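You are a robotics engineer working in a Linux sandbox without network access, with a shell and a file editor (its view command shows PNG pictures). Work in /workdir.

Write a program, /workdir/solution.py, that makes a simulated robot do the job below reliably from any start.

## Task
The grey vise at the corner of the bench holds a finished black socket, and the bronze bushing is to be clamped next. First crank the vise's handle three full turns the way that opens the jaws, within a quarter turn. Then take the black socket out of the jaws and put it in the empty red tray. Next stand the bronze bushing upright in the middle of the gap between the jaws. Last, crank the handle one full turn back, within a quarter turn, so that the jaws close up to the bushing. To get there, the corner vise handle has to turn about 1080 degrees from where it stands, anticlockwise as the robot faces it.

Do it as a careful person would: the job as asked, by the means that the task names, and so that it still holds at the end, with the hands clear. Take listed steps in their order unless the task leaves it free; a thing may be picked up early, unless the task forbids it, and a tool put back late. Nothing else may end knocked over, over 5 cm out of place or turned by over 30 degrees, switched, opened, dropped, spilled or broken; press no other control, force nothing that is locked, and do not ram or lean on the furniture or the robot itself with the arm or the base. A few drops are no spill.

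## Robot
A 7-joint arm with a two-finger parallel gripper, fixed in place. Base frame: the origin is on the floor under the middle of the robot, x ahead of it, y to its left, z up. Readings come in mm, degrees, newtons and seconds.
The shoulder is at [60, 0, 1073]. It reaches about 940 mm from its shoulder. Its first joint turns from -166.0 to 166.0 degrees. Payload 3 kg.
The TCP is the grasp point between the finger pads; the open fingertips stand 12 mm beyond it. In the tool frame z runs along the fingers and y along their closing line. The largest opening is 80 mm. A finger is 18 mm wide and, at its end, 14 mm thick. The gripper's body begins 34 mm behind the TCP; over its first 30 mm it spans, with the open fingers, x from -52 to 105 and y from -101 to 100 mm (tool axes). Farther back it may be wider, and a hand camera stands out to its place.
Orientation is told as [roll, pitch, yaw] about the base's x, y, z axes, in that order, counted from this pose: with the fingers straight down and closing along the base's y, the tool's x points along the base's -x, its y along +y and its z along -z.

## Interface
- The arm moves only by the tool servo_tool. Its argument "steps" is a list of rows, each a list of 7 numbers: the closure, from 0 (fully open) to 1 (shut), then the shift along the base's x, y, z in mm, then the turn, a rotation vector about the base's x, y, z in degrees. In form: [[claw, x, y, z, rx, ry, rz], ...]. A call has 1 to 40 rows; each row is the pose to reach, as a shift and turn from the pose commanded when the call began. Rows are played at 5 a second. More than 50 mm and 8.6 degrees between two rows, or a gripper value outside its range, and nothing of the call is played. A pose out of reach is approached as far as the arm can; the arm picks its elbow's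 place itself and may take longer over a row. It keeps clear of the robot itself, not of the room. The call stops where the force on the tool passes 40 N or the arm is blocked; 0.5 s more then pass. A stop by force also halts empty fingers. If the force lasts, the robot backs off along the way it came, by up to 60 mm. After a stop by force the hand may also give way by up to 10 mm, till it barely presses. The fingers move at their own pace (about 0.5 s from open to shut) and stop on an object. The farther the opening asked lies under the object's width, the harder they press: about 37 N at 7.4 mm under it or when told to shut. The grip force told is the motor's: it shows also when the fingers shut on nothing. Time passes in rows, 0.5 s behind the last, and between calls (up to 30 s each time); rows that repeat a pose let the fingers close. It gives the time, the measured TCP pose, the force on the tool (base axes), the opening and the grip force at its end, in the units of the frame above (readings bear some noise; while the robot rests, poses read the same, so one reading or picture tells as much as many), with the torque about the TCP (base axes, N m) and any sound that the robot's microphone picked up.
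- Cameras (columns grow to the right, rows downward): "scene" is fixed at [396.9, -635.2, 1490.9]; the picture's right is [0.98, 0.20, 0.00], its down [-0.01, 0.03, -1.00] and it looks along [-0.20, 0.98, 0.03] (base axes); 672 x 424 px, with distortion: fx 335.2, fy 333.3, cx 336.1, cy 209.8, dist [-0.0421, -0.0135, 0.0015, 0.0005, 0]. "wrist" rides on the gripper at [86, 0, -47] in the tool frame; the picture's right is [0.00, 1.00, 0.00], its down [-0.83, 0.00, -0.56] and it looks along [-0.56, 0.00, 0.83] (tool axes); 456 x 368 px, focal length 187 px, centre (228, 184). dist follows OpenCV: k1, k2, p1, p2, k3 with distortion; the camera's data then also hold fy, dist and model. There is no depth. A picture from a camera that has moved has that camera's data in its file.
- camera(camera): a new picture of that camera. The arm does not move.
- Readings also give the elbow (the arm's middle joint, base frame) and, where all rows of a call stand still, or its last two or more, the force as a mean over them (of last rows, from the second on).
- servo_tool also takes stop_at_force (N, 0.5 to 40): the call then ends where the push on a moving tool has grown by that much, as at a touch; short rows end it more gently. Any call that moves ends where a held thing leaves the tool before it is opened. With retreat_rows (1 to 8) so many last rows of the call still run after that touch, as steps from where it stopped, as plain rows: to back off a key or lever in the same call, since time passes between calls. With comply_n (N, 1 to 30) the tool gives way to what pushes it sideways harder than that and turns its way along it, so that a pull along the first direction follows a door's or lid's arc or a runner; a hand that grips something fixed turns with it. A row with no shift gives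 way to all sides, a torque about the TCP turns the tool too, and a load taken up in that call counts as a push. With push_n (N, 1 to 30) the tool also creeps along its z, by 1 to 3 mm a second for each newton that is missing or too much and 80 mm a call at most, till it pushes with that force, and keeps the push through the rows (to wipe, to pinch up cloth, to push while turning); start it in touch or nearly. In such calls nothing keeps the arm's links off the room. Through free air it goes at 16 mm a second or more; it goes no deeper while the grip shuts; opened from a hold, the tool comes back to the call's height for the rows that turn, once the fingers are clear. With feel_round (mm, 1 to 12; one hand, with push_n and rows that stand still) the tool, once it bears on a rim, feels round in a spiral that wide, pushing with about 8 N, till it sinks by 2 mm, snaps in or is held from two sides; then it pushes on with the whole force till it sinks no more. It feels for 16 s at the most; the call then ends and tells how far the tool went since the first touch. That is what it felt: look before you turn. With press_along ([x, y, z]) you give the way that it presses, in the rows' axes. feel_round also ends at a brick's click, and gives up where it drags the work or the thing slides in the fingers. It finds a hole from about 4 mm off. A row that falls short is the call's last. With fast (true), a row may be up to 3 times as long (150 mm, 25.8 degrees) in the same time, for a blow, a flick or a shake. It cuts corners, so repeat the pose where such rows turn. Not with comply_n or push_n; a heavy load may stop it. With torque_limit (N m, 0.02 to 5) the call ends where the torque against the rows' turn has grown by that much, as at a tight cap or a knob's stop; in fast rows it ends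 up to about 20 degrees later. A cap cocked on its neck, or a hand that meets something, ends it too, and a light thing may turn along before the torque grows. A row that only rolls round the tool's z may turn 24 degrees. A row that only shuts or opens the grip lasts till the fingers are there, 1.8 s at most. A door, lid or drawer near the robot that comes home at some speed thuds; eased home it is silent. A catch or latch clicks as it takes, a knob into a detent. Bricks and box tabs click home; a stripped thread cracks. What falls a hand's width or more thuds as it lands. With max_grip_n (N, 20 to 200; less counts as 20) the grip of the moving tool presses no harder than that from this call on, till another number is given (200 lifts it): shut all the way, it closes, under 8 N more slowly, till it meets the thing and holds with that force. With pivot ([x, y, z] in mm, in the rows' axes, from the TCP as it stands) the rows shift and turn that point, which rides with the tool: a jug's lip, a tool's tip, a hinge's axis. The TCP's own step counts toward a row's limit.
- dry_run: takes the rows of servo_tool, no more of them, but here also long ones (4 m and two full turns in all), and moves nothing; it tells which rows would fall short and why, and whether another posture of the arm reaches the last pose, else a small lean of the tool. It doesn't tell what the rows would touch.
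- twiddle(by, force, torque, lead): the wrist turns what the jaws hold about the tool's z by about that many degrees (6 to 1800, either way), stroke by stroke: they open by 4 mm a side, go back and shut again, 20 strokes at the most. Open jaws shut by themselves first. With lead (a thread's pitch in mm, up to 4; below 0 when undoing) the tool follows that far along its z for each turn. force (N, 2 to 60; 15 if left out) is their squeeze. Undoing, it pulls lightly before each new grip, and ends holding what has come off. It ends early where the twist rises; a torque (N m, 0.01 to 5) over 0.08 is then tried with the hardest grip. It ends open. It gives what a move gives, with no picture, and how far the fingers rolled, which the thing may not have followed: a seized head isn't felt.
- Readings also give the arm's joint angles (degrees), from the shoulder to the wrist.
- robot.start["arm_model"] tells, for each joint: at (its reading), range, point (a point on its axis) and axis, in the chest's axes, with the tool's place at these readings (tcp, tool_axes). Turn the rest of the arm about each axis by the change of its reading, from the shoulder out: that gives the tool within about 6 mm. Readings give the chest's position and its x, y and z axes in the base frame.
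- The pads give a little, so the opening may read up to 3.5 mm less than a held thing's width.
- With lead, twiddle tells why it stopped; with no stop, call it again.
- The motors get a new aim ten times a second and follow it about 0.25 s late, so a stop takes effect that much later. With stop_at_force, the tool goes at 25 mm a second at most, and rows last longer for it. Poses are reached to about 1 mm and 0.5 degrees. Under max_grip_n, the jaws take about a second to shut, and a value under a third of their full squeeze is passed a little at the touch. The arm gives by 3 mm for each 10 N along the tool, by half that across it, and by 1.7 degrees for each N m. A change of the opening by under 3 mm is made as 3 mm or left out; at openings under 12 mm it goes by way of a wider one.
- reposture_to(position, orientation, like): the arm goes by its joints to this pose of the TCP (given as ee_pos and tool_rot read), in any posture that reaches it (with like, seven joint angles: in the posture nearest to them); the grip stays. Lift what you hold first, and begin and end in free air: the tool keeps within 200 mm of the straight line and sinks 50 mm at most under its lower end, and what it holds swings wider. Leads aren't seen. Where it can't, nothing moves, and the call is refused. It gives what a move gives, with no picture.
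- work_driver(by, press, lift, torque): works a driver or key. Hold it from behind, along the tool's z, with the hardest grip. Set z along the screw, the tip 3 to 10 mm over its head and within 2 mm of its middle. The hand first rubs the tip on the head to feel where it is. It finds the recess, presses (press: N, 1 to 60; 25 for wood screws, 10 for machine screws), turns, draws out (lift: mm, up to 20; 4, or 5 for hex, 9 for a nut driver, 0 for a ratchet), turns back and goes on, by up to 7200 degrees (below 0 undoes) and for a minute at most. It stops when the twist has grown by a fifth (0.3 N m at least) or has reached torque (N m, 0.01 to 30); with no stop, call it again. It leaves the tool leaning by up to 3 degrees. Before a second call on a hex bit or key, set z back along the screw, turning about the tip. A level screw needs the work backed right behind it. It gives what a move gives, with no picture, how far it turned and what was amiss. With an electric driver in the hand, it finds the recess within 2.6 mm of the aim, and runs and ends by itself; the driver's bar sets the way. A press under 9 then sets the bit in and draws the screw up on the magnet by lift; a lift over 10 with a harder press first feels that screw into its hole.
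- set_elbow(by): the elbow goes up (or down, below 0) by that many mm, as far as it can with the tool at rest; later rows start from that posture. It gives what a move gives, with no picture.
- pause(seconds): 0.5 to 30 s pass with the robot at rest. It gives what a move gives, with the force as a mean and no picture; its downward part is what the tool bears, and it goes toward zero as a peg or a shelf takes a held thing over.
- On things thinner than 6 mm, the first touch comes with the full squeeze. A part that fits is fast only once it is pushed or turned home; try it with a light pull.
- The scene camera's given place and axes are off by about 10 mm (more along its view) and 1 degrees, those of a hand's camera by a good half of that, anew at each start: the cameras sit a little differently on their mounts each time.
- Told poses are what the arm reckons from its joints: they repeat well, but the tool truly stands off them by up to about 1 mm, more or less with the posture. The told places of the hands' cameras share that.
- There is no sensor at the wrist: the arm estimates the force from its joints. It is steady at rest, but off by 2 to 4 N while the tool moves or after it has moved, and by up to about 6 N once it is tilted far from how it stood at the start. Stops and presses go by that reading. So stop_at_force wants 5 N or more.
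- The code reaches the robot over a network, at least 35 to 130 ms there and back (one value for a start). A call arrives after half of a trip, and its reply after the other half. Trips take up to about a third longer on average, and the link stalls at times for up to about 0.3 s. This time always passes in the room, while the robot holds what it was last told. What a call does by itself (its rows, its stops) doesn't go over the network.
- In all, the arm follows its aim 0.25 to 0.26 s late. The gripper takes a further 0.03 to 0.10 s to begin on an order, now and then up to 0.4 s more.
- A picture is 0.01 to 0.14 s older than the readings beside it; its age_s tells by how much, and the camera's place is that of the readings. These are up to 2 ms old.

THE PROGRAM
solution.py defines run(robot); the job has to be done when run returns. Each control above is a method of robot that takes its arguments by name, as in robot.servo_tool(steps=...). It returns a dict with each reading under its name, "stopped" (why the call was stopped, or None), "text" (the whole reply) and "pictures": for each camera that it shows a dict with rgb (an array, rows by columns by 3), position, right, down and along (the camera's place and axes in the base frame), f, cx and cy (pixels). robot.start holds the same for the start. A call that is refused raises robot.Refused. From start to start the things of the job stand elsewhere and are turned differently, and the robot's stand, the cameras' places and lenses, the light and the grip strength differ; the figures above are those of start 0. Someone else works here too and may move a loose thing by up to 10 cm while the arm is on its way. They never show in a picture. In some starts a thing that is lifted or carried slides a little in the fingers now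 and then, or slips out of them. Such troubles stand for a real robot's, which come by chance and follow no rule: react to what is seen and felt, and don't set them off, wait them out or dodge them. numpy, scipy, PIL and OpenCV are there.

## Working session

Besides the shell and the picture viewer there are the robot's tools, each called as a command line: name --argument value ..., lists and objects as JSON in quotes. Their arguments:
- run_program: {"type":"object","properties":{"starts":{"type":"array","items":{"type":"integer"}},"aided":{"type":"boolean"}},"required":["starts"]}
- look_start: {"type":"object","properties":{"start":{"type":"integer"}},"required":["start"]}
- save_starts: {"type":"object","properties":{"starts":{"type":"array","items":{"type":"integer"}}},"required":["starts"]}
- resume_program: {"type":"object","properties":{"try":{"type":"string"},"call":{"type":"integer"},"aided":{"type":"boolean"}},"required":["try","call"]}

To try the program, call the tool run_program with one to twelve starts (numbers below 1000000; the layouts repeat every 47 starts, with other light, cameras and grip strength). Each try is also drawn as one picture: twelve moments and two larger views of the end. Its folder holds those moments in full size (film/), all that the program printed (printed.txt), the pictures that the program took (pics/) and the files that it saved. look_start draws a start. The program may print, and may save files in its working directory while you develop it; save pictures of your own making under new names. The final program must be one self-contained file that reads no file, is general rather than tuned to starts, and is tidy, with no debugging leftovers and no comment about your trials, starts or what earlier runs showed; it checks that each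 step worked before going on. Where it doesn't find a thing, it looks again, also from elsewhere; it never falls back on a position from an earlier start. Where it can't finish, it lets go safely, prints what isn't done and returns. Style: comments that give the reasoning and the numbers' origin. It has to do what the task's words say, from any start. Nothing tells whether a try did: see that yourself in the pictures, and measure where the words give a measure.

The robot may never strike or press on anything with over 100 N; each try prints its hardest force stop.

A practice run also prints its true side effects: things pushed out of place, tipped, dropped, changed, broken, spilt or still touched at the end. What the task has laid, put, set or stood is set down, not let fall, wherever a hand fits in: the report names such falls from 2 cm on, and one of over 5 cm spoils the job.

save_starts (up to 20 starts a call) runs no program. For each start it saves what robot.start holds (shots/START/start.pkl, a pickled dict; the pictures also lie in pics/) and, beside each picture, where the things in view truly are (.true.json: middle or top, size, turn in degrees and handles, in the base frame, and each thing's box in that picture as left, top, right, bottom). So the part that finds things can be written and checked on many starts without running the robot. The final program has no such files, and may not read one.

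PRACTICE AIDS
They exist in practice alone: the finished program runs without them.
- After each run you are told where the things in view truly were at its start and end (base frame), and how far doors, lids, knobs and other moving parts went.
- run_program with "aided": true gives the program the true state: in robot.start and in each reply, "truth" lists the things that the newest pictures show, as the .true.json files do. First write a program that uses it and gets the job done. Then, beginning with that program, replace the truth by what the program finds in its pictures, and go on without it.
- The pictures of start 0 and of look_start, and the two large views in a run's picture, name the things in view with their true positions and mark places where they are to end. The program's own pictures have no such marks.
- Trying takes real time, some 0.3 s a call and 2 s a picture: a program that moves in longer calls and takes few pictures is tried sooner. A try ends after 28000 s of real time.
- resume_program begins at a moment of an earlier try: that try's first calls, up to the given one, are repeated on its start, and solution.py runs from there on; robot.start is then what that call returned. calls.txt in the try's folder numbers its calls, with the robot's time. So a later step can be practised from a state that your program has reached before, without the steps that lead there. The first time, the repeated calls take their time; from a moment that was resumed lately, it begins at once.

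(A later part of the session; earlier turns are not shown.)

```bash
cd /workdir/dev; sed -n 1,300p parts/70_job.py
```

```text
# ---------------------------------------------------------------- the job

CLEAR_HEIGHT = 350.0  # above the bench: at this height the hand passes over all that stands on it
TOUCH = 8.0  # N; the force reading wanders by up to 4 N while the arm moves
FORK = 2 * KNOB_RADIUS + 4.0  # opening that drives the knob without clamping it
FORK_OPEN = 46.0  # opening at which the fingers swing round the knob without touching
ROLL_LOW = 45.0  # crank strokes keep the hand's roll from here to 180 more, the middle of joint 7's range
HOVER = 20.0  # a carried tube's foot clears by this much: it may slide down in the fingers
SPREAD = 24.0  # the fingers open this much wider than a tube
SURE = 0.62  # share of a tube's edges that a picture must show; look-alikes reach about a half

# Grips for a tube in the open. A leaning hand reaches farther, up to 45 degrees. A lying tube is
# taken near one end, and the more nearly across it the fingers come, the more they lean once it stands.
STANDING_GRIPS = [Grip(tilt, 16.0) for tilt in (15.0, 25.0, 35.0, 42.0, -20.0, -35.0)]
LYING_GRIPS = [Grip(sign * tilt, 15.0) for tilt in (40.0, 50.0, 60.0, 70.0) for sign in (1, -1)]


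class Job:
    def __init__(self, robot):
        self.arm = Arm(robot)
        self.vise = self.tray = None
        self.tubes = {}  # name: the tube where it was last seen standing or lying
        self.held = None  # the carried tube, in the tool frame
        self.views = []  # pictures of the jaws, taken after the last cranking
        self.knob = 0.0  # the crank's angle, counted on through whole turns

    # ---- moving about

    def room(self, without=None):
        """All that the hand has to keep clear of; the bench top comes last."""
        vise = self.vise
        bodies = vise.bodies() + (self.tray.bodies() if self.tray else [])
        bodies += [tube.corners() for name, tube in self.tubes.items() if name != without]
        bodies += [part.corners() for part in vise.crank_parts(self.knob)]
        bodies.append(vise.world(block((BENCH_FRONT, 500), (-700, BENCH_LEFT), (-20, 0)).corners))
        return Shape([Solid(corners) for corners in bodies])

    def go(self, tcp, tool=None, step=40.0):
        """A straight move that has to arrive."""
        for _ in range(2):
            arrived = self.arm.move(tcp, tool, step)
            self.check_hold()
            if arrived:
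                return
            if self.arm.reading["stopped"]:
                break
        raise Setback(f"the hand did not get where it was sent ({self.arm.reading['stopped'] or 'out of reach'})")

    def travel(self, tcp, tool):
        """Go to a pose round what stands in the way; slower with something in the fingers."""
        hand = hand_shape(self.arm.opening, None if self.held is None else self.held.corners())
        for pose in plan_route(self.arm.pose, (tcp, tool), self.arm.joint_7, hand, self.room()):
            self.go(*pose, step=40.0 if self.held is None else 22.0)

    def look_from(self, eye, heading=0.0, tilt=35.0, roll=180.0):
        """A picture from a place in the vise's frame; by default the camera looks straight down."""
        tool = tool_axes(self.vise.yaw + heading, tilt, roll)
        self.travel(within_reach(self.vise.world(eye) - tool @ CAMERA, tool), tool)
        return self.arm.look()

    # ---- finding the vise

    def swing_to(self, heading):
        """Carry the camera round the robot, looking down and a little outward, and take a picture."""
        start = outward(self.arm.tcp)
        for angle in np.linspace(start, heading, int(abs(heading - start) / 30) + 2)[1:]:
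            tcp = turn(UP, angle) @ (600.0 * X) + (SHOULDER[0], 0.0, BENCH_HEIGHT + CLEAR_HEIGHT)
            self.go(tcp, tool_axes(angle, 50.0, 180.0))
        return self.arm.look()

    def confirm_vise(self, guess):
        """Look straight down on a likely vise, and keep it if nearly all of its edges are there."""
        tool = tool_axes(outward(guess.origin), 35.0, 180.0)
        eye = np.array([*guess.world((-35, 0, 0))[:2], BENCH_HEIGHT + CLEAR_HEIGHT + 70.0])
        if abs(outward(guess.origin) - outward(self.arm.tcp)) > 40.0:
            self.swing_to(outward(guess.origin))
        self.go(within_reach(eye - tool @ CAMERA, tool), tool)
        view = self.arm.look()
        vise, share = spot_vise(view, guess.gap)
        LOG('confirm', share)
        return (vise, view) if share > 0.75 else None

    def search_vise(self):
        """Sweep the reach of the arm: the front first, from where the hand is, then the sides."""
        here = float(np.clip(15.0 * round(outward(self.arm.tcp) / 15.0), -75.0, 75.0))
        side = 1.0 if here >= 0 else -1.0
        headings = side * np.concatenate([np.arange(abs(here), 76.0, 15.0), np.arange(abs(here) - 15.0, -106.0, -15.0),
                                          np.arange(90.0, 106.0, 15.0)])
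        doubtful = []
        for heading in headings:
            guess, share = spot_vise(self.swing_to(heading), 2 * SOCKET.radius + 3.0)  # the jaws hold the socket
            LOG('sweep', heading, share)
            found = share > 0.7 and self.confirm_vise(guess)
            if found:
                return found
            if 0.3 < share <= 0.7:
                doubtful.append((share, guess))
        for _, guess in sorted(doubtful, key=lambda pair: -pair[0])[:6]:
            found = self.confirm_vise(guess)
            if found:
                return found
        raise Trouble("no vise was seen")

    def survey(self):
        """Find the vise, then fit it and the camera's mount from views all round it."""
        self.arm.set_opening(FULL_OPENING)
        start = self.arm.tcp
        self.go((*start[:2], max(start[2], BENCH_HEIGHT + CLEAR_HEIGHT)))
        self.go(self.arm.tcp, tool_axes(outward(start), 10.0, 180.0))
        self.vise, first = self.search_vise()
        views = [first] + [self.look_from(*place) for place in (
            ((20, -190, 380),), ((-65, -30, 330),), ((-165, 60, 350), 0, 45),
            ((-225, 0, 310), 0, 5, 0), ((-285, -130, 250), 35, 10, 0), ((-285, 130, 260), -35, 10, 0))]
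        self.vise, share = calibrate(views, self.vise)
        self.knob, knob_share = find_knob(views[-3:], self.vise)
        LOG('vise', self.vise, share, self.arm.mount, self.knob, knob_share)
        if share < 0.6 or knob_share < 0.4:
            raise Trouble("the vise and its crank could not be measured")

    # ---- cranking

    def change_posture(self, tool, like):
        """Flip the wrist, high above the crank, where the detour that this takes meets nothing."""
        for height, back in ((0, 0), (40, 30), (0, -40), (80, 0)):
            tcp = self.vise.world((-290.0 - back, 0.0, CLEAR_HEIGHT + height))
            self.go(tcp)
            if self.arm.reposture(tcp, tool, like):
                return
        raise Trouble("the arm found no way to change its posture")

    def read_crank(self):
        """From in front of the crank, correct its counted angle by what the camera sees."""
        pose = self.vise.crank_point(0.0, KNOB_OFFSET + 95.0, 0.0), tool_axes(self.vise.yaw, 90.0, 180.0)
        self.go(*pose)
        views = [self.arm.look()]
        self.go(pose[0] + 60.0 * UP)
        views.append(self.arm.look())
        angle, share = find_knob(views, self.vise)
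        LOG('knob', self.knob, angle, share)
        if share < 0.4:
            raise Trouble("the crank's knob was not seen")
        self.set_knob(self.knob + wrap(angle - self.knob))

    def set_knob(self, angle):
        self.vise = replace(self.vise, gap=self.vise.gap + LEAD * (angle - self.knob) / 360.0)
        self.knob = angle

    def knob_pose(self, angle, roll, back=0.0):
        """The hand round the knob at a crank angle; the spindle moves out as the jaws open."""
        offset = KNOB_OFFSET + 5.0 + back + LEAD * (angle - self.knob) / 360.0
        return self.vise.crank_point(angle, offset), tool_axes(self.vise.yaw, 90.0, roll)

    def feel_knob(self):
        """A light pinch tells whether the knob is between the fingers."""
        return abs(self.arm.set_opening(0.0, max_grip_n=20) - 2 * KNOB_RADIUS) < 4.0

    def wind(self, goal):
        """Take the knob between the fingers and walk it round to the goal. Says whether all went well.

        The knob does not spin on its bar, so the hand turns with the crank and pushes with the flat
        of a pad, loosely, so that nothing binds. Every half turn it opens and rolls back.
        """
        arm, way = self.arm, np.sign(goal - self.knob)
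        roll = ROLL_LOW + (-self.knob - ROLL_LOW) % 180.0
        arm.set_opening(FORK_OPEN)
        self.go(*self.knob_pose(self.knob, roll, 55.0))
        good = arm.move(*self.knob_pose(self.knob, roll), step=5.0, stop_at_force=15.0) and self.feel_knob()
        while good and abs(goal - self.knob) > 0.5:
            room = roll - ROLL_LOW if way > 0 else ROLL_LOW + 180.0 - roll
            if room < 0.5:
                arm.set_opening(FORK_OPEN)
                good = arm.play([self.knob_pose(self.knob, roll + way * k) for k in np.arange(18.0, 181.0, 18.0)])
                roll += way * 180.0
                continue
            stroke = min(room, abs(goal - self.knob))
            arm.set_opening(FORK)
            steps = way * np.linspace(0.0, stroke, int(stroke / 7.5) + 2)[1:]
            good = arm.play([self.knob_pose(self.knob + step, roll - step) for step in steps]) and self.feel_knob()
            _, y, z = self.vise.local(arm.tcp) - (0.0, 0.0, SPINDLE_HEIGHT)
            reached = np.degrees(np.arctan2(-y, -z)) - self.knob
            turned = way * stroke if good else way * stroke / 2 + wrap(reached - way * stroke / 2)
            self.set_knob(self.knob + turned)
            roll -= turned
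        arm.set_opening(FORK_OPEN)
        self.go(arm.tcp - 55.0 * self.vise.axes[:, 0])
        return good

    def crank_to(self, goal):
        """Turn the crank to a counted angle, and check it by the knob and by the gap of the jaws."""
        for _ in range(3):
            # A level hand needs the wrist flipped, with the elbow to the side that the vise faces away from.
            heading = outward(self.vise.world((-200, 0, 0)))
            side = 1.0 if wrap(heading - self.vise.yaw) > 0 else -1.0
            self.change_posture(tool_axes(self.vise.yaw, 90.0, 180.0),
                                (heading + 35 * side, -25, -20 * side, 145, -135 * side, 40, -20 * side))
            self.read_crank()
            for _ in range(3):
                self.wind(goal)
                self.read_crank()
                if abs(goal - self.knob) < 12.0:
                    break
            self.change_posture(tool_axes(self.vise.yaw, 35.0, 180.0), (heading, -25, 0, 130, 0, 45, -160))
            views = [self.look_from((-self.vise.gap / 2 - 20, 0, 340)), self.look_from((20, -120, 380))]
            seen, share = measure_gap(views, self.vise)
            LOG('gap', self.vise.gap, seen.gap, share, self.knob)
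            if share < 0.5:
                raise Trouble("the jaws could not be measured")
            # The knob gives the angle within a turn; the gap tells whether a whole turn was miscounted.
            self.set_knob(self.knob + 360.0 * round((seen.gap - self.vise.gap) / LEAD))
            if abs(goal - self.knob) < 30.0:
                return views
        raise Trouble(f"the crank stands {self.knob - goal:.0f} degrees from its goal")

    # ---- finding the loose things

    def locate_tray(self):
        """Look for the tray beside the vise, then farther off, and measure it from above."""
        for eye in ((60, -290, 420), (100, -480, 450), (250, -250, 450), (100, 150, 450)):
            view = self.look_from(eye)
            tray = find_tray(view, self.vise)
            if tray and np.linalg.norm((tray.origin - view.eye())[:2]) > 130.0:
                view = self.look_from(self.vise.local(tray.origin) + 400.0 * UP)
                tray = find_tray(view, self.vise)
            if tray:
                self.tray = tray
                LOG('tray', tray)
                return view
        raise Trouble("the red tray was not seen")

    def on_bench(self, points):
        """Which points are over the bench top, clear of the vise's base, and anywhere near within reach."""
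        x, y, _ = self.vise.local(points).T
        near = np.linalg.norm((points - SHOULDER)[..., :2], axis=-1) < 1020.0
        return (x > BENCH_FRONT) & (y < BENCH_LEFT) & (np.hypot(x - 70.0, y) > 80.0) & near

    def spot_standing(self, tube, view):
        """The tube where a view shows it standing: in the gap, on a jaw, on the bench or in the tray."""
        vise, hides = self.vise, self.vise.hider()
        bench = spots(vise, (BENCH_FRONT, 330), (-560, BENCH_LEFT), 0.0, 3.0)
        x, y = TRAY_HALF - 5.0
        in_tray = (np.abs(self.tray.local(bench)[:, :2]) < (x, y)).all(axis=1)
        bench[in_tray] += TRAY_FLOOR * UP
        places = (spots(vise, (-vise.gap + 18, -18), (-40, 40), SLIDE_TOP, 2.0), bench[self.on_bench(bench)],
                  spots(vise, (-vise.gap - 46, 49), (-JAW_HALF_WIDTH, JAW_HALF_WIDTH), JAW_TOP, 3.0))
        fits = [fit for feet in places for fit in find_standing(view, tube, feet, hides)]
        found, share = max(fits, key=lambda fit: fit[1], default=(None, 0.0))
        LOG('standing', tube.name, share, found and vise.local(found.foot))
        return found if share > SURE else None

    def spot_lying(self, tube, view):
        """The tube where a view shows it lying. Clutter can look the same, so two more views must agree."""
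        vise, hides = self.vise, self.vise.hider()
        fits = [fit for fit in find_lying(view, tube, vise.origin[2], hides) if self.on_bench(fit[0].centre)]
        fits += [fit for level in (SLIDE_TOP, JAW_TOP) for fit in find_lying(view, tube, vise.origin[2] + level, hides)
                 if np.all(np.abs(vise.local(fit[0].centre)[:2] - (-vise.gap / 2, 0)) < (80, JAW_HALF_WIDTH))]
        for found, share in sorted(fits, key=lambda fit: -fit[1])[:2]:
            LOG('lying?', tube.name, share, vise.local(found.centre), found.axis)
            if share > SURE:
                x, y, z = vise.local(found.centre)
                views = [self.look_from((x + dx, y + dy, max(z + 200.0, 300.0))) for dx, dy in ((-60, 60), (-60, -60))]
                found, share = refit(views, found, hides, (8, 5, 3, 2))
                LOG('lying', share, [in_colour(v, found) for v in views], vise.local(found.centre), found.axis)
                if share > SURE and min(in_colour(seen, found) for seen in views) > 0.45:
                    return found
        return None

    def locate(self, tube, views=()):
        """Find a tube: in the views at hand or where it was last, else from one place after another."""
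        last = self.tubes.get(tube.name)
        eyes = [(-30, 0, 350), (30, -180, 380), (60, -340, 400), (200, -160, 400), (60, 110, 380)]
        if last:
            eyes.insert(0, (*self.vise.local(last.centre)[:2], 340))
        searched, found = [], None
        for view in itertools.chain(views, (self.look_from(eye) for eye in eyes)):
            searched.append(view)
            found = self.spot_standing(tube, view)
            if found:
                break
        for view in searched:
            found = found or self.spot_lying(tube, view)
        if found is None:
            raise Trouble(f"the {tube.name} was not seen")
        self.tubes[tube.name] = found
        LOG('located', found.name, found.centre, self.vise.local(found.foot))
        return found

    # ---- choosing grips

    def rise(self, tube):
        """How far a resting tube has to go straight up to be clear of what is round it."""
        lowest = self.vise.local(tube.corners())[:, 2].min()
        if self.vise.holds(tube):
            return JAW_TOP + HOVER - lowest
        return TRAY_RIM + HOVER if self.tray.holds(tube) else 30.0

    def gap_grips(self, tube):
        """For each lean, the deepest grip that fits between the jaws and can lift the tube clear of them."""
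        room = self.room(without=tube.name)
```

```bash
cd /workdir/dev; sed -n 300,600p parts/70_job.py; cat parts/85_debug.py; cat t7.py t8.py load.py
```

```text
        room = self.room(without=tube.name)
        for tilt in np.arange(10.0, 31.0, 2.5):
            # Leaning fingers need room towards the moving jaw, so they may grip a little past the middle.
            for depth, past in itertools.product(np.arange(18.0, 6.9, -1.0), (0.0, 2.0, 4.0)):
                if self.pose_at(Grip(tilt, depth, past).holding(tube), tube, room, 2.5):
                    yield Grip(tilt, depth, past)
                    break

    def pose_at(self, held, tube, room, margin):
        """The best pose for taking or leaving a tube there with that hold, or None if none clears by margin.

        Between the jaws the fingers must close along the gap. In the open the hand can come from
        any side; it is 200 mm wide, so beside the vise it has to come in at an angle.
        """
        hand, rise = hand_shape(min(FULL_OPENING, 2 * tube.radius + SPREAD)), self.rise(tube)
        closings = [self.vise.axes[:, 1]] if self.vise.holds(tube) and tube.stands else tube.ring(48)
        ends = [tube] if tube.stands else [tube, tube.at(tube.centre, -tube.axis)]
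        best = (-np.inf, None)
        for end, closing in itertools.product(ends, closings):
            tcp, tool = hand_pose(held, end, closing)
            if tool[2, 2] > -0.25 or spare_reach(tcp + rise * UP, tool) < 0:
                continue
            links = forearm_for(tcp, tool)
            if links is None or room.clearance(links, LINK_RADIUS) < LINK_RADIUS:
                continue
            free = min(clearance(hand, (tcp + lift * UP, tool), room) for lift in (0.0, 30.0, 60.0))
            merit = min(free, 18.0) + 5.0 * tool[:, 2] @ turn(UP, outward(tcp)) @ X  # leaning outward spares the wrist
            if free >= margin and merit > best[0]:
                best = merit, (tcp, tool)
        return best[1]

    def seats(self, tube):
        """Where the task wants a tube, best first."""
        if tube.name == BUSHING.name:
            return [tube.at(self.vise.world((-self.vise.gap / 2, 0.0, SLIDE_TOP + tube.length / 2)))]
        x, y = 15.0 * np.floor((TRAY_HALF - tube.radius - 12.0) / 15.0)  # the wall is 5 mm thick
        feet = spots(self.tray, (-x, x), (-y, y), TRAY_FLOOR, 15.0)
        feet = feet[np.argsort(np.linalg.norm(feet - self.tray.origin, axis=1))]
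        return [tube.at(foot + tube.length / 2 * UP) for foot in feet]

    def stopovers(self, tube):
        """Places on the bare bench beside the vise to stand a tube for a new grip, nearest first."""
        others = Shape(self.room(without=tube.name).solids[:-1])
        feet = spots(self.vise, (BENCH_FRONT + 50.0, 90.0), (-300.0, -140.0), 0.0, 20.0)
        feet = feet[np.argsort(np.linalg.norm(feet - SHOULDER, axis=1))]
        places = [tube.at(foot + tube.length / 2 * UP) for foot in feet]
        return [place for place in places if others.clearance(place.corners()) > 10.0 and not self.tray.holds(place)]

    def first_seat(self, held, seats, margin):
        """The first of the seats that a held tube can be put on, and the hand's pose there; or None."""
        room = self.room(without=held.name)
        for seat in seats:
            pose = self.pose_at(held, seat, room, margin)
            if pose:
                return seat, pose
        return None

    def choose_grip(self, tube, seats, grips):
        """The hold and the pose for picking a tube up so that it can go on one of the seats, or None."""
        room, best = self.room(without=tube.name), (-np.inf, None)
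        for grip in grips:
            held = grip.holding(tube)
            pose = self.pose_at(held, tube, room, 2.5 if self.vise.holds(tube) else 5.0)
            place = pose and self.first_seat(held, seats, 2.5)
            if place:
                # A deep, upright grip holds best; a millimetre of depth is worth ten off the best seat.
                merit = grip.depth - 0.1 * np.linalg.norm(place[0].centre - seats[0].centre) - 0.05 * abs(grip.tilt)
                best = max(best, (merit, (held, pose)), key=lambda pair: pair[0])
        return best[1]

    def plan_pick(self, tube):
        """A grip that takes the tube right to its seat, else one that takes it to a stopover."""
        seats = self.seats(tube)
        if not tube.stands:
            grips = direct = LYING_GRIPS
        elif self.vise.holds(tube):
            grips = direct = list(self.gap_grips(tube))
        else:
            grips = STANDING_GRIPS
            direct = list(self.gap_grips(seats[0])) if self.vise.holds(seats[0]) else grips
        plan = self.choose_grip(tube, seats, direct) or self.choose_grip(tube, self.stopovers(tube), grips)
        if plan is None:
            raise Trouble(f"there is no way to grip the {tube.name} where it is")
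        return plan

    # ---- picking up and setting down

    def carried(self):
        return self.held.at(self.arm.tcp + self.arm.tool @ self.held.centre, self.arm.tool @ self.held.axis)

    def note_held(self, tube):
        self.held = tube.at((tube.centre - self.arm.tcp) @ self.arm.tool, tube.axis @ self.arm.tool)

    def check_hold(self):
        """Notice if the carried tube is gone: the fingers then shut, well past the 3.5 mm that the pads give."""
        if self.held is None:
            return
        if self.arm.reading["stopped"] and "force" not in self.arm.reading["stopped"]:
            self.arm.set_opening(0.0)
        if self.arm.opening < 2 * self.held.radius - 9.0:
            tube = self.carried()
            self.held, self.tubes[tube.name] = None, tube.at((*tube.centre[:2], self.vise.origin[2] + tube.length / 2))
            raise Setback(f"the {tube.name} slipped out of the fingers")

    def look_at_held(self):
        """See whether the carried tube has slid in the fingers. Under 3 mm is the error of the picture."""
        view, before = self.arm.look(), self.carried()
        found = find_held(view, before, self.vise.hider())
        LOG('held', self.held.centre, self.held.axis, found and ((found.centre - self.arm.tcp) @ self.arm.tool, found.axis @ self.arm.tool))
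        if found and max(np.linalg.norm(found.top - before.top), np.linalg.norm(found.foot - before.foot)) > 3.0:
            self.note_held(found)
        return view

    def back_off(self):
        """Straight up till the fingers are free of the work, then on as far as the arm reaches."""
        tcp, tool = self.arm.pose
        self.go(within_reach(tcp + 30.0 * UP, tool), tool, step=15.0)
        self.go(within_reach(tcp + 70.0 * UP, tool), tool)

    def pick(self, tube):
        """Grip a tube and lift it clear. Someone may move it meanwhile, so look again on the way in."""
        arm, (held, (tcp, tool)) = self.arm, self.plan_pick(tube)
        LOG('plan', held.centre, held.axis, tcp, tool[:, 2], tool[:, 1])
        summit = tube.corners()[:, 2].max()
        arm.set_opening(2 * tube.radius + SPREAD)
        self.travel(within_reach(np.array([*tcp[:2], summit + 45.0]), tool), tool)
        seen, share = refit([arm.look()], tube, self.vise.hider(), (6, 4, 3, 2))
        LOG('pick', tube.centre, seen.centre, share)
        shift = seen.centre - tube.centre
        if share < 0.45 or np.linalg.norm(shift) > 6.0:
            raise Setback(f"the {tube.name} is no longer where it was")
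        if np.linalg.norm(shift) > 3.0:  # less is within the error of this slanting view
            tcp = tcp + shift
        self.go(within_reach(np.array([*tcp[:2], summit + 20.0]), tool), tool)
        if not arm.move(tcp, tool, step=3.0, stop_at_force=TOUCH + 2):
            raise Setback(f"the fingers met something on their way round the {tube.name}")
        if abs(arm.set_opening(0.0, max_grip_n=200) - 2 * tube.radius) > 4.0:
            raise Setback(f"the fingers did not close on the {tube.name}")
        self.held = held
        del self.tubes[tube.name]
        self.go(tcp + self.rise(tube) * UP, tool, step=12.0)

    def set_down(self, tcp, tool, rise):
        """Lower the carried tube till its seat takes it, and let go there.

        It may have slid down unseen, so a touch up to 15 mm early counts as the seat. A higher
        one is a jaw or the tray's rim.
        """
        arm = self.arm
        if arm.move(tcp + 6.0 * UP, tool, step=5.0, stop_at_force=TOUCH + 2):
            arm.move(tcp - 12.0 * UP, tool, step=1.2, stop_at_force=TOUCH)
        self.check_hold()
        LOG('set down', arm.tcp - tcp, arm.reading['stopped'], arm.reading['force'])
        if arm.tcp[2] - tcp[2] > 15.0 or not arm.reading["stopped"]:
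            self.go(tcp + rise * UP, tool, step=12.0)
            raise Setback(f"the {self.held.name} did not come to rest on its seat")
        tube, self.held = self.carried(), None
        self.tubes[tube.name] = tube
        arm.set_opening(2 * tube.radius + SPREAD)
        self.back_off()

    def tray_moved(self, view):
        """Whether a picture taken past the carried tube, good to about 10 mm, has the tray elsewhere."""
        tray = find_tray(view, self.vise, [self.carried().corners()])
        LOG('tray again', self.tray, tray)
        if tray is None or np.linalg.norm(tray.origin - self.tray.origin) < 20.0:
            return False
        self.tray = tray
        return True

    def deliver(self, straight):
        """Take the carried tube to its seat, or to a stopover if it is held badly for that or `straight` is off."""
        def destination():
            place = straight and self.first_seat(self.held, self.seats(self.held), 0.5)
            place = place or self.first_seat(self.held, self.stopovers(self.held), 4.0)
            if not place:
                raise Trouble(f"there is no place to put the {self.held.name}")
            return place

        self.look_at_held()
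        seat, (tcp, tool) = destination()
        for _ in range(4):
            for_tray = self.tray.holds(seat)
            back = turn(UP, outward(tcp)) @ (-50.0, 0.0, 60.0)  # from there the camera has the tray's near wall in view
            self.travel(within_reach(tcp + self.rise(seat) * UP + for_tray * back, tool), tool)
            view, meant = self.look_at_held(), seat
            moved = for_tray and self.tray_moved(view)
            seat, (tcp, tool) = destination()
            if not moved and np.linalg.norm(seat.centre - meant.centre) < 40.0:
                break
        LOG('deliver', self.vise.local(seat.foot), tcp, tool[:, 2], tool[:, 1])
        self.travel(tcp + self.rise(seat) * UP, tool)
        self.set_down(tcp, tool, self.rise(seat))

    def in_place(self, tube):
        """Whether a tube is where the task wants it. Across the gap the jaws leave it no room to be off."""
        if tube.name == SOCKET.name:
            return self.tray.holds(tube)
        return self.vise.holds(tube) and tube.stands and abs(self.vise.local(tube.centre)[1]) < 8.0

    def bring(self, tube, views):
        """Get a tube to its place, trying afresh from what is seen after each setback."""
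        refusals = 0
        for _ in range(10):
            try:
                if self.held is None:
                    found, views, refusals = self.locate(tube, views), [], 0
                    if self.in_place(found):
                        return
                    self.pick(found)
                refusals += 1
                self.deliver(straight=refusals <= 2)  # after two tries a new grip is the better bet
            except Setback as setback:
                print(f"Trying again: {setback}.")
                if self.held is None:
                    self.arm.set_opening(2 * tube.radius + SPREAD)
                    self.back_off()
            if self.held is None:
                self.arm.set_opening(FULL_OPENING)
                views = [self.locate_tray()] if tube.name == SOCKET.name else []
        raise Trouble(f"the {tube.name} could not be brought to its place")

    # ---- the steps

    def open_jaws(self):
        self.survey()
        self.views = self.crank_to(self.knob + 3 * 360.0)

    def unload_socket(self):
        view = self.locate_tray()
        bushing = self.spot_standing(BUSHING, view) or self.spot_standing(BUSHING, self.views[-1])
        if bushing:  # so that the hand keeps clear of it
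            self.tubes[BUSHING.name] = bushing
        self.bring(SOCKET, self.views)

    def load_bushing(self):
        self.bring(BUSHING, [])

    def close_jaws(self):
        self.views = self.crank_to(self.knob - 360.0)
        for tube, views in ((BUSHING, self.views), (SOCKET, [self.locate_tray()])):
            if not self.in_place(self.locate(tube, views)):
                raise Trouble(f"the {tube.name} has not stayed in its place")

    def stand_clear(self):
        """Put down whatever is in the fingers, open them and take the hand away from the work."""
        arm = self.arm
        if self.held:
            try:
                self.deliver(straight=False)
            except Trouble:
                if self.held:  # no stopover is to be had: lower it where it is, till something bears it
                    arm.move(arm.tcp - (self.carried().foot[2] - self.vise.origin[2]) * UP, step=4.0, stop_at_force=TOUCH)
                    self.held = None
        arm.set_opening(FULL_OPENING)
        level = arm.tool[2, 2] > -0.2  # a level hand is at the crank and leaves it backwards
        arm.move(within_reach(arm.tcp + 60.0 * (-arm.tool[:, 2] if level else UP), arm.tool), step=15.0)
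        if self.vise and not level:
            self.look_from((-150.0, -100.0, CLEAR_HEIGHT + 100.0))


def run(robot):
    job = Job(robot)
    steps = [("crank the jaws three turns open", job.open_jaws), ("put the socket in the tray", job.unload_socket),
             ("stand the bushing between the jaws", job.load_bushing), ("crank one turn back", job.close_jaws)]
    try:
        while steps:
            steps[0][1]()
            steps.pop(0)
        print("Done: the socket is in the tray and the jaws have closed up to the bushing.")
    except (Trouble, robot.Refused) as trouble:
        print(f"Stopped: {trouble}. Not done: {'; '.join(words for words, _ in steps)}.")
    finally:
        try:
            job.stand_clear()
        except (Trouble, robot.Refused) as trouble:
            print(f"The hand could not be taken right away: {trouble}.")
        FINISH()

import pickle as _pk
np.set_printoptions(suppress=True, precision=2, linewidth=200)
_L = []; _V = []
def LOG(*a): _L.append(' '.join(str(x) for x in a))
def TRACE(arm, to, options):
    r = arm.reading
    extra = [l for l in r['text'].split('\n') if ':' not in l[:16] and not l.startswith('joints allow') or 'sound' in l or 'reach' in l]
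    _L.append(f"    t{r['t']} p{r['ee_pos']} e{np.linalg.norm(arm.tcp-to):.1f} F{r['force']} w{r['grip_width']} g{r['grip_force']} q{np.round(r['joint angles']).astype(int).tolist()} {options or ''} {r['stopped'] or ''} {extra or ''}")
def KEEP(view, opening):
    _V.append(dict(rgb=np.round(view.rgb).astype(np.uint8), position=view.told_eye, axes=view.told_axes, tcp=view.tcp, tool=view.tool, mount=view.mount, opening=opening, f=view.focal)); _L.append(f'    view {len(_V)-1}')
    return view
def FINISH():
    open('log.txt', 'w').write('\n'.join(_L) + '\n'); _pk.dump(_V, open('views.pkl', 'wb'))
from t5 import *
from multiprocessing import Pool
def chain(j,name):
    out=''
    for hop in range(3):
        t=j.tubes[name]
        try: held,pose=j.plan_pick(t)
        except Trouble as e: return out+' NOGRIP'
        pl=j.first_seat(held,j.seats(t),.5)
        if pl: return out+f' [{desc(j,held,pose)}] ok'
        pl=j.first_seat(held,j.stopovers(t),4)
        if not pl: return out+' NOPLACE'
        out+=f' [{desc(j,held,pose)}]>{j.vise.local(pl[0].foot)[:2].round()}'; j.tubes[name]=pl[0]
    return out+' LOOP'
def job(a):
    kind,seed=a; rng=np.random.default_rng(seed); s=int(rng.choice([0,1,2,7,8,10,11,16,32,44,4,9])); t0=time.time()
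    while True:
        j=setup(s); d=turn(UP,rng.uniform(0,360))@X*rng.uniform(50,100); b=j.tubes['bushing']
        if kind=='tray':
            j.tray=Tray(j.tray.origin+d,j.tray.yaw); c=j.vise.local(np.vstack(j.tray.bodies()))
            w=Shape([Solid(x) for x in j.tray.bodies()]).wire
            if c[:,0].min()>-45 and Shape([Solid(x) for x in j.vise.bodies()+[b.corners()]]).clearance(w)>5: break
        else:
            name='socket' if kind=='lsock' else 'bushing'; T=SOCKET if name=='socket' else BUSHING
            if name=='bushing': j.tubes['socket']=SOCKET.at(j.tray.world((0,0,41.5)))
            c=b.centre+d
            t=T.at(c) if kind=='bush' else T.at((*c[:2],900+T.radius),turn(UP,rng.uniform(0,360))@X)
            j.tubes[name]=t
            if j.vise.local(t.centre)[0]>-10 and Shape(j.room(without=name).solids[:-1]).clearance(Solid(t.corners()).wire())>4 and not j.tray.holds(t): break
    name='socket' if kind in('tray','lsock') else 'bushing'; c=j.tray.origin if kind=='tray' else j.tubes[name].centre
    info=f'{kind} s{s} {j.vise.local(c)[:2].round()} r{np.linalg.norm((c-SHOULDER)[:2]):.0f}'+(f' ax{wrap(2*(bearing(j.tubes[name].axis)-j.vise.yaw))/2:.0f}' if kind[0]=='l' else '')
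    return info+chain(j,name)+f' {time.time()-t0:.0f}s'
if __name__=='__main__':
    n=int(sys.argv[1])
    for o in Pool(2).map(job,[(k,i) for k in sys.argv[2:] for i in range(n)]): print(o)
from t5 import *
from multiprocessing import Pool
def bend(tcp,tool):
    fingers, flange = tool[:, 2], tcp - WRIST_BACK * tool[:, 2]; forearm = unit(flange - SHOULDER)
    for _ in range(3):
        wrist = flange - WRIST_OFFSET * square_to(fingers, forearm)
        span, left = np.linalg.norm(wrist - SHOULDER), unit(np.cross(UP, wrist - SHOULDER))
        droop = np.degrees(np.arccos(min(1.0, (FOREARM ** 2 + span ** 2 - UPPER_ARM ** 2) / (2 * FOREARM * span))))
        forearm = turn(left, droop + FOREARM_KINK) @ unit(wrist - SHOULDER)
    h=np.cross(forearm, fingers); q7=np.degrees(np.arctan2(np.cross(h, tool[:, 1]) @ fingers, h @ tool[:, 1]))
    return np.degrees(np.arcsin(np.linalg.norm(h))), np.degrees(np.arccos(unit(h)@left)), q7,np.vstack([np.linspace(flange, wrist, 4), np.linspace(wrist, wrist - 300.0 * forearm, 11)])
def job(a):
    s,x,y,ax=a; j=setup(s); j.tubes['socket']=SOCKET.at(j.tray.world((0,0,41.5)))
    t=BUSHING.at(j.vise.world((x,y,35))) if ax is None else BUSHING.at(j.vise.world((x,y,27.6)),turn(UP,ax+j.vise.yaw)@X)
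    room=j.room(without='bushing'); hand=hand_shape(72); R=[]
    tilts=[k*t_ for t_ in (range(10,51,5) if ax is None else range(40,91,10)) for k in (1,-1)]
    for tilt in tilts:
      for depth,past in (((16,0),(10,0)) if ax is None else ((15,0),(15,-6),(10,-4))):
        held=Grip(tilt,depth,past).holding(t)
        for end in ([t] if ax is None else [t,t.at(t.centre,-t.axis)]):
          for c in t.ring(48):
            tcp,tool=hand_pose(held,end,c)
            if tool[2,2]>-.25 or spare_reach(tcp+8*UP,tool)<0: continue
            b,q5,q7,links=bend(tcp,tool)
            if b<6 or q5>110: continue
            f=clearance(hand,(tcp,tool),room); f2=min(clearance(hand,(within_reach(tcp+l*UP,tool),tool),room) for l in (30,60))
            R.append((min(f,f2),f'{min(f,f2):.0f}: t{tilt} d{depth} p{past} h{wrap(bearing(tool[:,2])-j.vise.yaw):.0f} b{b:.0f} q5 {q5:.0f} q7 {q7:.0f} L{room.clearance(links,99):.0f} r{spare_reach(tcp+30*UP,tool):.0f}'))
    R.sort(key=lambda r:-r[0]); return f'{a} n{sum(r[0]>3 for r in R)} '+' | '.join(r[1] for r in R[:2])
if __name__=='__main__':
    C=[(44,106,-142,None),(32,81,-172,None),(32,78,-132,None),(9,127,-161,None),(32,94,-152,None),(44,96,-149,None),(1,108,-153,None),(9,111,-120,None),
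       (4,6,-196,84),(10,76,-162,-18),(4,82,-176,12),(10,103,-150,63),(10,67,-169,-23),(1,82,-148,33),(0,25,-160,0),(0,25,-160,45),(0,25,-160,90),(0,25,-160,135),(1,25,-160,0),(1,25,-160,45),(1,25,-160,90),(1,25,-160,135)]
    for o in Pool(2).map(job,C): print(o)
import glob,pickle,sys,time,os
os.chdir('/workdir/dev')
for f in sorted(glob.glob('parts/[1-8]*.py')): exec(compile(open(f).read(),f,'exec'))
from base import R_of
from zoom import grid
np.set_printoptions(suppress=True,precision=1,linewidth=170)
def draw(view,Ps,k=2,ok=None):
    im=cv2.resize(view.rgb[...,::-1].astype(np.uint8),None,fx=k,fy=k,interpolation=cv2.INTER_CUBIC)
    for P in Ps:
        if len(P)==0: continue
        f,nn,w=view.snap(P,2); p=view.project(P); ok=(np.abs(((p.mean(1)-f)*nn).sum(1))<1)&(w>.3)
        for (a,b),o in zip(np.clip(p,-2000,2000),ok): cv2.line(im,tuple((((a+.5)*k-.5)*16).astype(int)),tuple((((b+.5)*k-.5)*16).astype(int)),(0,255,0) if o else (255,0,255),1,cv2.LINE_AA,4)
    return im
def views_of(run, blur=False):
    "the pictures of a run as Views (already blurred once)"
    out=[]; m=None
    for d in pickle.load(open(f'/workdir/runs/{run}/views.pkl','rb')):
        if m is None: m=np.array(d['mount'])
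        pic=dict(rgb=d['rgb'],position=d['position'],right=d['axes'][:,0],down=d['axes'][:,1],along=d['axes'][:,2],f=d.get('f',187.),cx=228,cy=184)
        v=View(pic,d['tcp'],d['tool'],d['opening'],m); v.rgb=d['rgb'].astype(np.float32); out.append(v)
    return out
def show(ims,path,cols=3):
    h=max(i.shape[0] for i in ims); w=max(i.shape[1] for i in ims)
    rows=(len(ims)+cols-1)//cols; S=np.zeros((rows*h,cols*w,3),np.uint8)
    for k,i in enumerate(ims): S[k//cols*h:k//cols*h+i.shape[0],k%cols*w:k%cols*w+i.shape[1]]=i
    cv2.imwrite(path,S)
def raw(v): return v.rgb[...,::-1].astype(np.uint8)
PIV={}
def true_vise(start,gap=46.5):
    import json
    T=json.load(open(glob.glob(f'/workdir/shots/{start%47}/pics/*scene.true.json')[0]))
    T=T if isinstance(T,list) else T.get('things',T)
    h=[t for t in (T.values() if isinstance(T,dict) else T) if isinstance(t,dict) and 'pivot' in t][0]
    u=-unit(h['axis']); return Vise(np.array(h['pivot'])+138*u-78*UP,bearing(u),gap)
def marks(run,word):
    "(view index, line) for log lines starting with word"
    L=open(f'/workdir/runs/{run}/log.txt').read().split('\n'); k=-1; out=[]
    for l in L:
        if l.startswith('    view'): k=int(l.split()[1])
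        if l.startswith(word): out.append((k,l))
    return out
import re
def nums(l): return np.array([float(x) for x in re.findall(r'-?\d+\.\d*(?:e-?\d+)?',l)])
```

run_program --starts '[94008,141044,235001,423010]'

```text
start 94008: the program ran to its end; ended at 343 s after 161 calls; force stops 0; side effects: none; picture: runs/013_start94008/film.png
truly, at the start (base frame, mm): corner vise handle middle [348.0, 659.0, 962.0], turned to 2790.0 degrees (shut 0.0, open 5760.0); impact socket middle [435.0, 746.0, 1035.0], turned 45.0 degrees; scrap tray top [741.0, 530.0, 904.0], turned 36.0 degrees; bronze bushing middle [587.0, 676.0, 935.0], turned 51.0 degrees
truly, at the end (base frame, mm): corner vise handle middle [340.0, 650.0, 962.0], turned to 3511.2 degrees (shut 0.0, open 5760.0); impact socket middle [731.0, 520.0, 941.0], turned 38.0 degrees; scrap tray top [741.0, 530.0, 904.0], turned 36.0 degrees; bronze bushing middle [434.0, 745.0, 1033.0], turned 14.0 degrees; corner vise jaw middle [409.0, 720.0, 999.0], slid to 58.5 (shut 0.0, open 96.0)
truly, parts that move: corner vise handle turns from 0 (shut) to 5760 (open) degrees: 2790 at the start, 2790 to 3871 on the way, 3511.2 at the end; corner vise jaw slides from 0 (shut) to 96 (open) mm: 46.5 at the start, 46.5 to 64.5 on the way, 58.5 at the end
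Done: the socket is in the tray and the jaws have closed up to the bushing.

start 141044: the program ran to its end; ended at 330 s after 161 calls; force stops 0; side effects: none; picture: runs/013_start141044/film.png
truly, at the start (base frame, mm): corner vise handle middle [383.0, 623.0, 962.0], turned to 2790.0 degrees (shut 0.0, open 5760.0); impact socket middle [471.0, 711.0, 1035.0], turned 45.0 degrees; scrap tray top [764.0, 580.0, 904.0], turned 135.0 degrees; bronze bushing middle [617.0, 631.0, 935.0], turned -107.0 degrees
truly, at the end (base frame, mm): corner vise handle middle [375.0, 615.0, 962.0], turned to 3510.4 degrees (shut 0.0, open 5760.0); impact socket middle [711.0, 545.0, 941.0], turned 45.0 degrees; scrap tray top [764.0, 580.0, 904.0], turned 135.0 degrees; bronze bushing middle [470.0, 710.0, 1033.0], turned -152.0 degrees; corner vise jaw middle [445.0, 685.0, 999.0], slid to 58.5 (shut 0.0, open 96.0)
truly, parts that move: corner vise handle turns from 0 (shut) to 5760 (open) degrees: 2790 at the start, 2790 to 3869.8 on the way, 3510.4 at the end; corner vise jaw slides from 0 (shut) to 96 (open) mm: 46.5 at the start, 46.5 to 64.5 on the way, 58.5 at the end
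Done: the socket is in the tray and the jaws have closed up to the bushing.

start 235001: the program ran to its end; ended at 337 s after 161 calls; force stops 0; side effects: none; picture: runs/013_start235001/film.png
truly, at the start (base frame, mm): corner vise handle middle [623.0, -312.0, 962.0], turned to 2790.0 degrees (shut 0.0, open 5760.0); impact socket middle [711.0, -400.0, 1035.0], turned -45.0 degrees; scrap tray top [580.0, -693.0, 904.0], turned 45.0 degrees; bronze bushing middle [645.0, -539.0, 935.0], turned -44.0 degrees; corner vise jaws top [713.0, -402.0, 1000.0], turned -45.0 degrees; corner vise jaw middle [694.0, -382.0, 999.0], slid to 46.5 (shut 0.0, open 96.0)
truly, at the end (base frame, mm): corner vise handle middle [615.0, -304.0, 962.0], turned to 3510.2 degrees (shut 0.0, open 5760.0); impact socket middle [573.0, -685.0, 941.0], turned -46.0 degrees; scrap tray top [580.0, -693.0, 904.0], turned 45.0 degrees; bronze bushing middle [710.0, -399.0, 1033.0], turned -111.0 degrees; corner vise jaws top [713.0, -402.0, 1000.0], turned -45.0 degrees; corner vise jaw middle [685.0, -374.0, 999.0], slid to 58.5 (shut 0.0, open 96.0)
truly, parts that move: corner vise handle turns from 0 (shut) to 5760 (open) degrees: 2790 at the start, 2790 to 3870.5 on the way, 3510.2 at the end; corner vise jaw slides from 0 (shut) to 96 (open) mm: 46.5 at the start, 46.5 to 64.5 on the way, 58.5 at the end
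Done: the socket is in the tray and the jaws have closed up to the bushing.

start 423010: the program ran to its end; ended at 338 s after 161 calls; force stops 0; side effects: none; picture: runs/013_start423010/film.png
truly, at the start (base frame, mm): corner vise handle middle [662.0, 220.0, 962.0], turned to 2790.0 degrees (shut 0.0, open 5760.0); impact socket middle [785.0, 220.0, 1035.0], turned 0.0 degrees; scrap tray top [900.0, -80.0, 904.0], turned 90.0 degrees; bronze bushing middle [833.0, 76.0, 935.0], turned -102.0 degrees; corner vise jaw middle [761.0, 220.0, 999.0], slid to 46.5 (shut 0.0, open 96.0)
truly, at the end (base frame, mm): corner vise handle middle [650.0, 220.0, 962.0], turned to 3509.5 degrees (shut 0.0, open 5760.0); impact socket middle [898.0, -80.0, 941.0], turned -8.0 degrees; scrap tray top [900.0, -80.0, 904.0], turned 90.0 degrees; bronze bushing middle [784.0, 220.0, 1033.0], turned -170.0 degrees; corner vise jaws top [788.0, 220.0, 1000.0], turned 0.0 degrees; corner vise jaw middle [749.0, 220.0, 999.0], slid to 58.5 (shut 0.0, open 96.0)
truly, parts that move: corner vise handle turns from 0 (shut) to 5760 (open) degrees: 2790 at the start, 2789.8 to 3869.7 on the way, 3509.5 at the end; corner vise jaw slides from 0 (shut) to 96 (open) mm: 46.5 at the start, 46.5 to 64.5 on the way, 58.5 at the end
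Done: the socket is in the tray and the jaws have closed up to the bushing.
```

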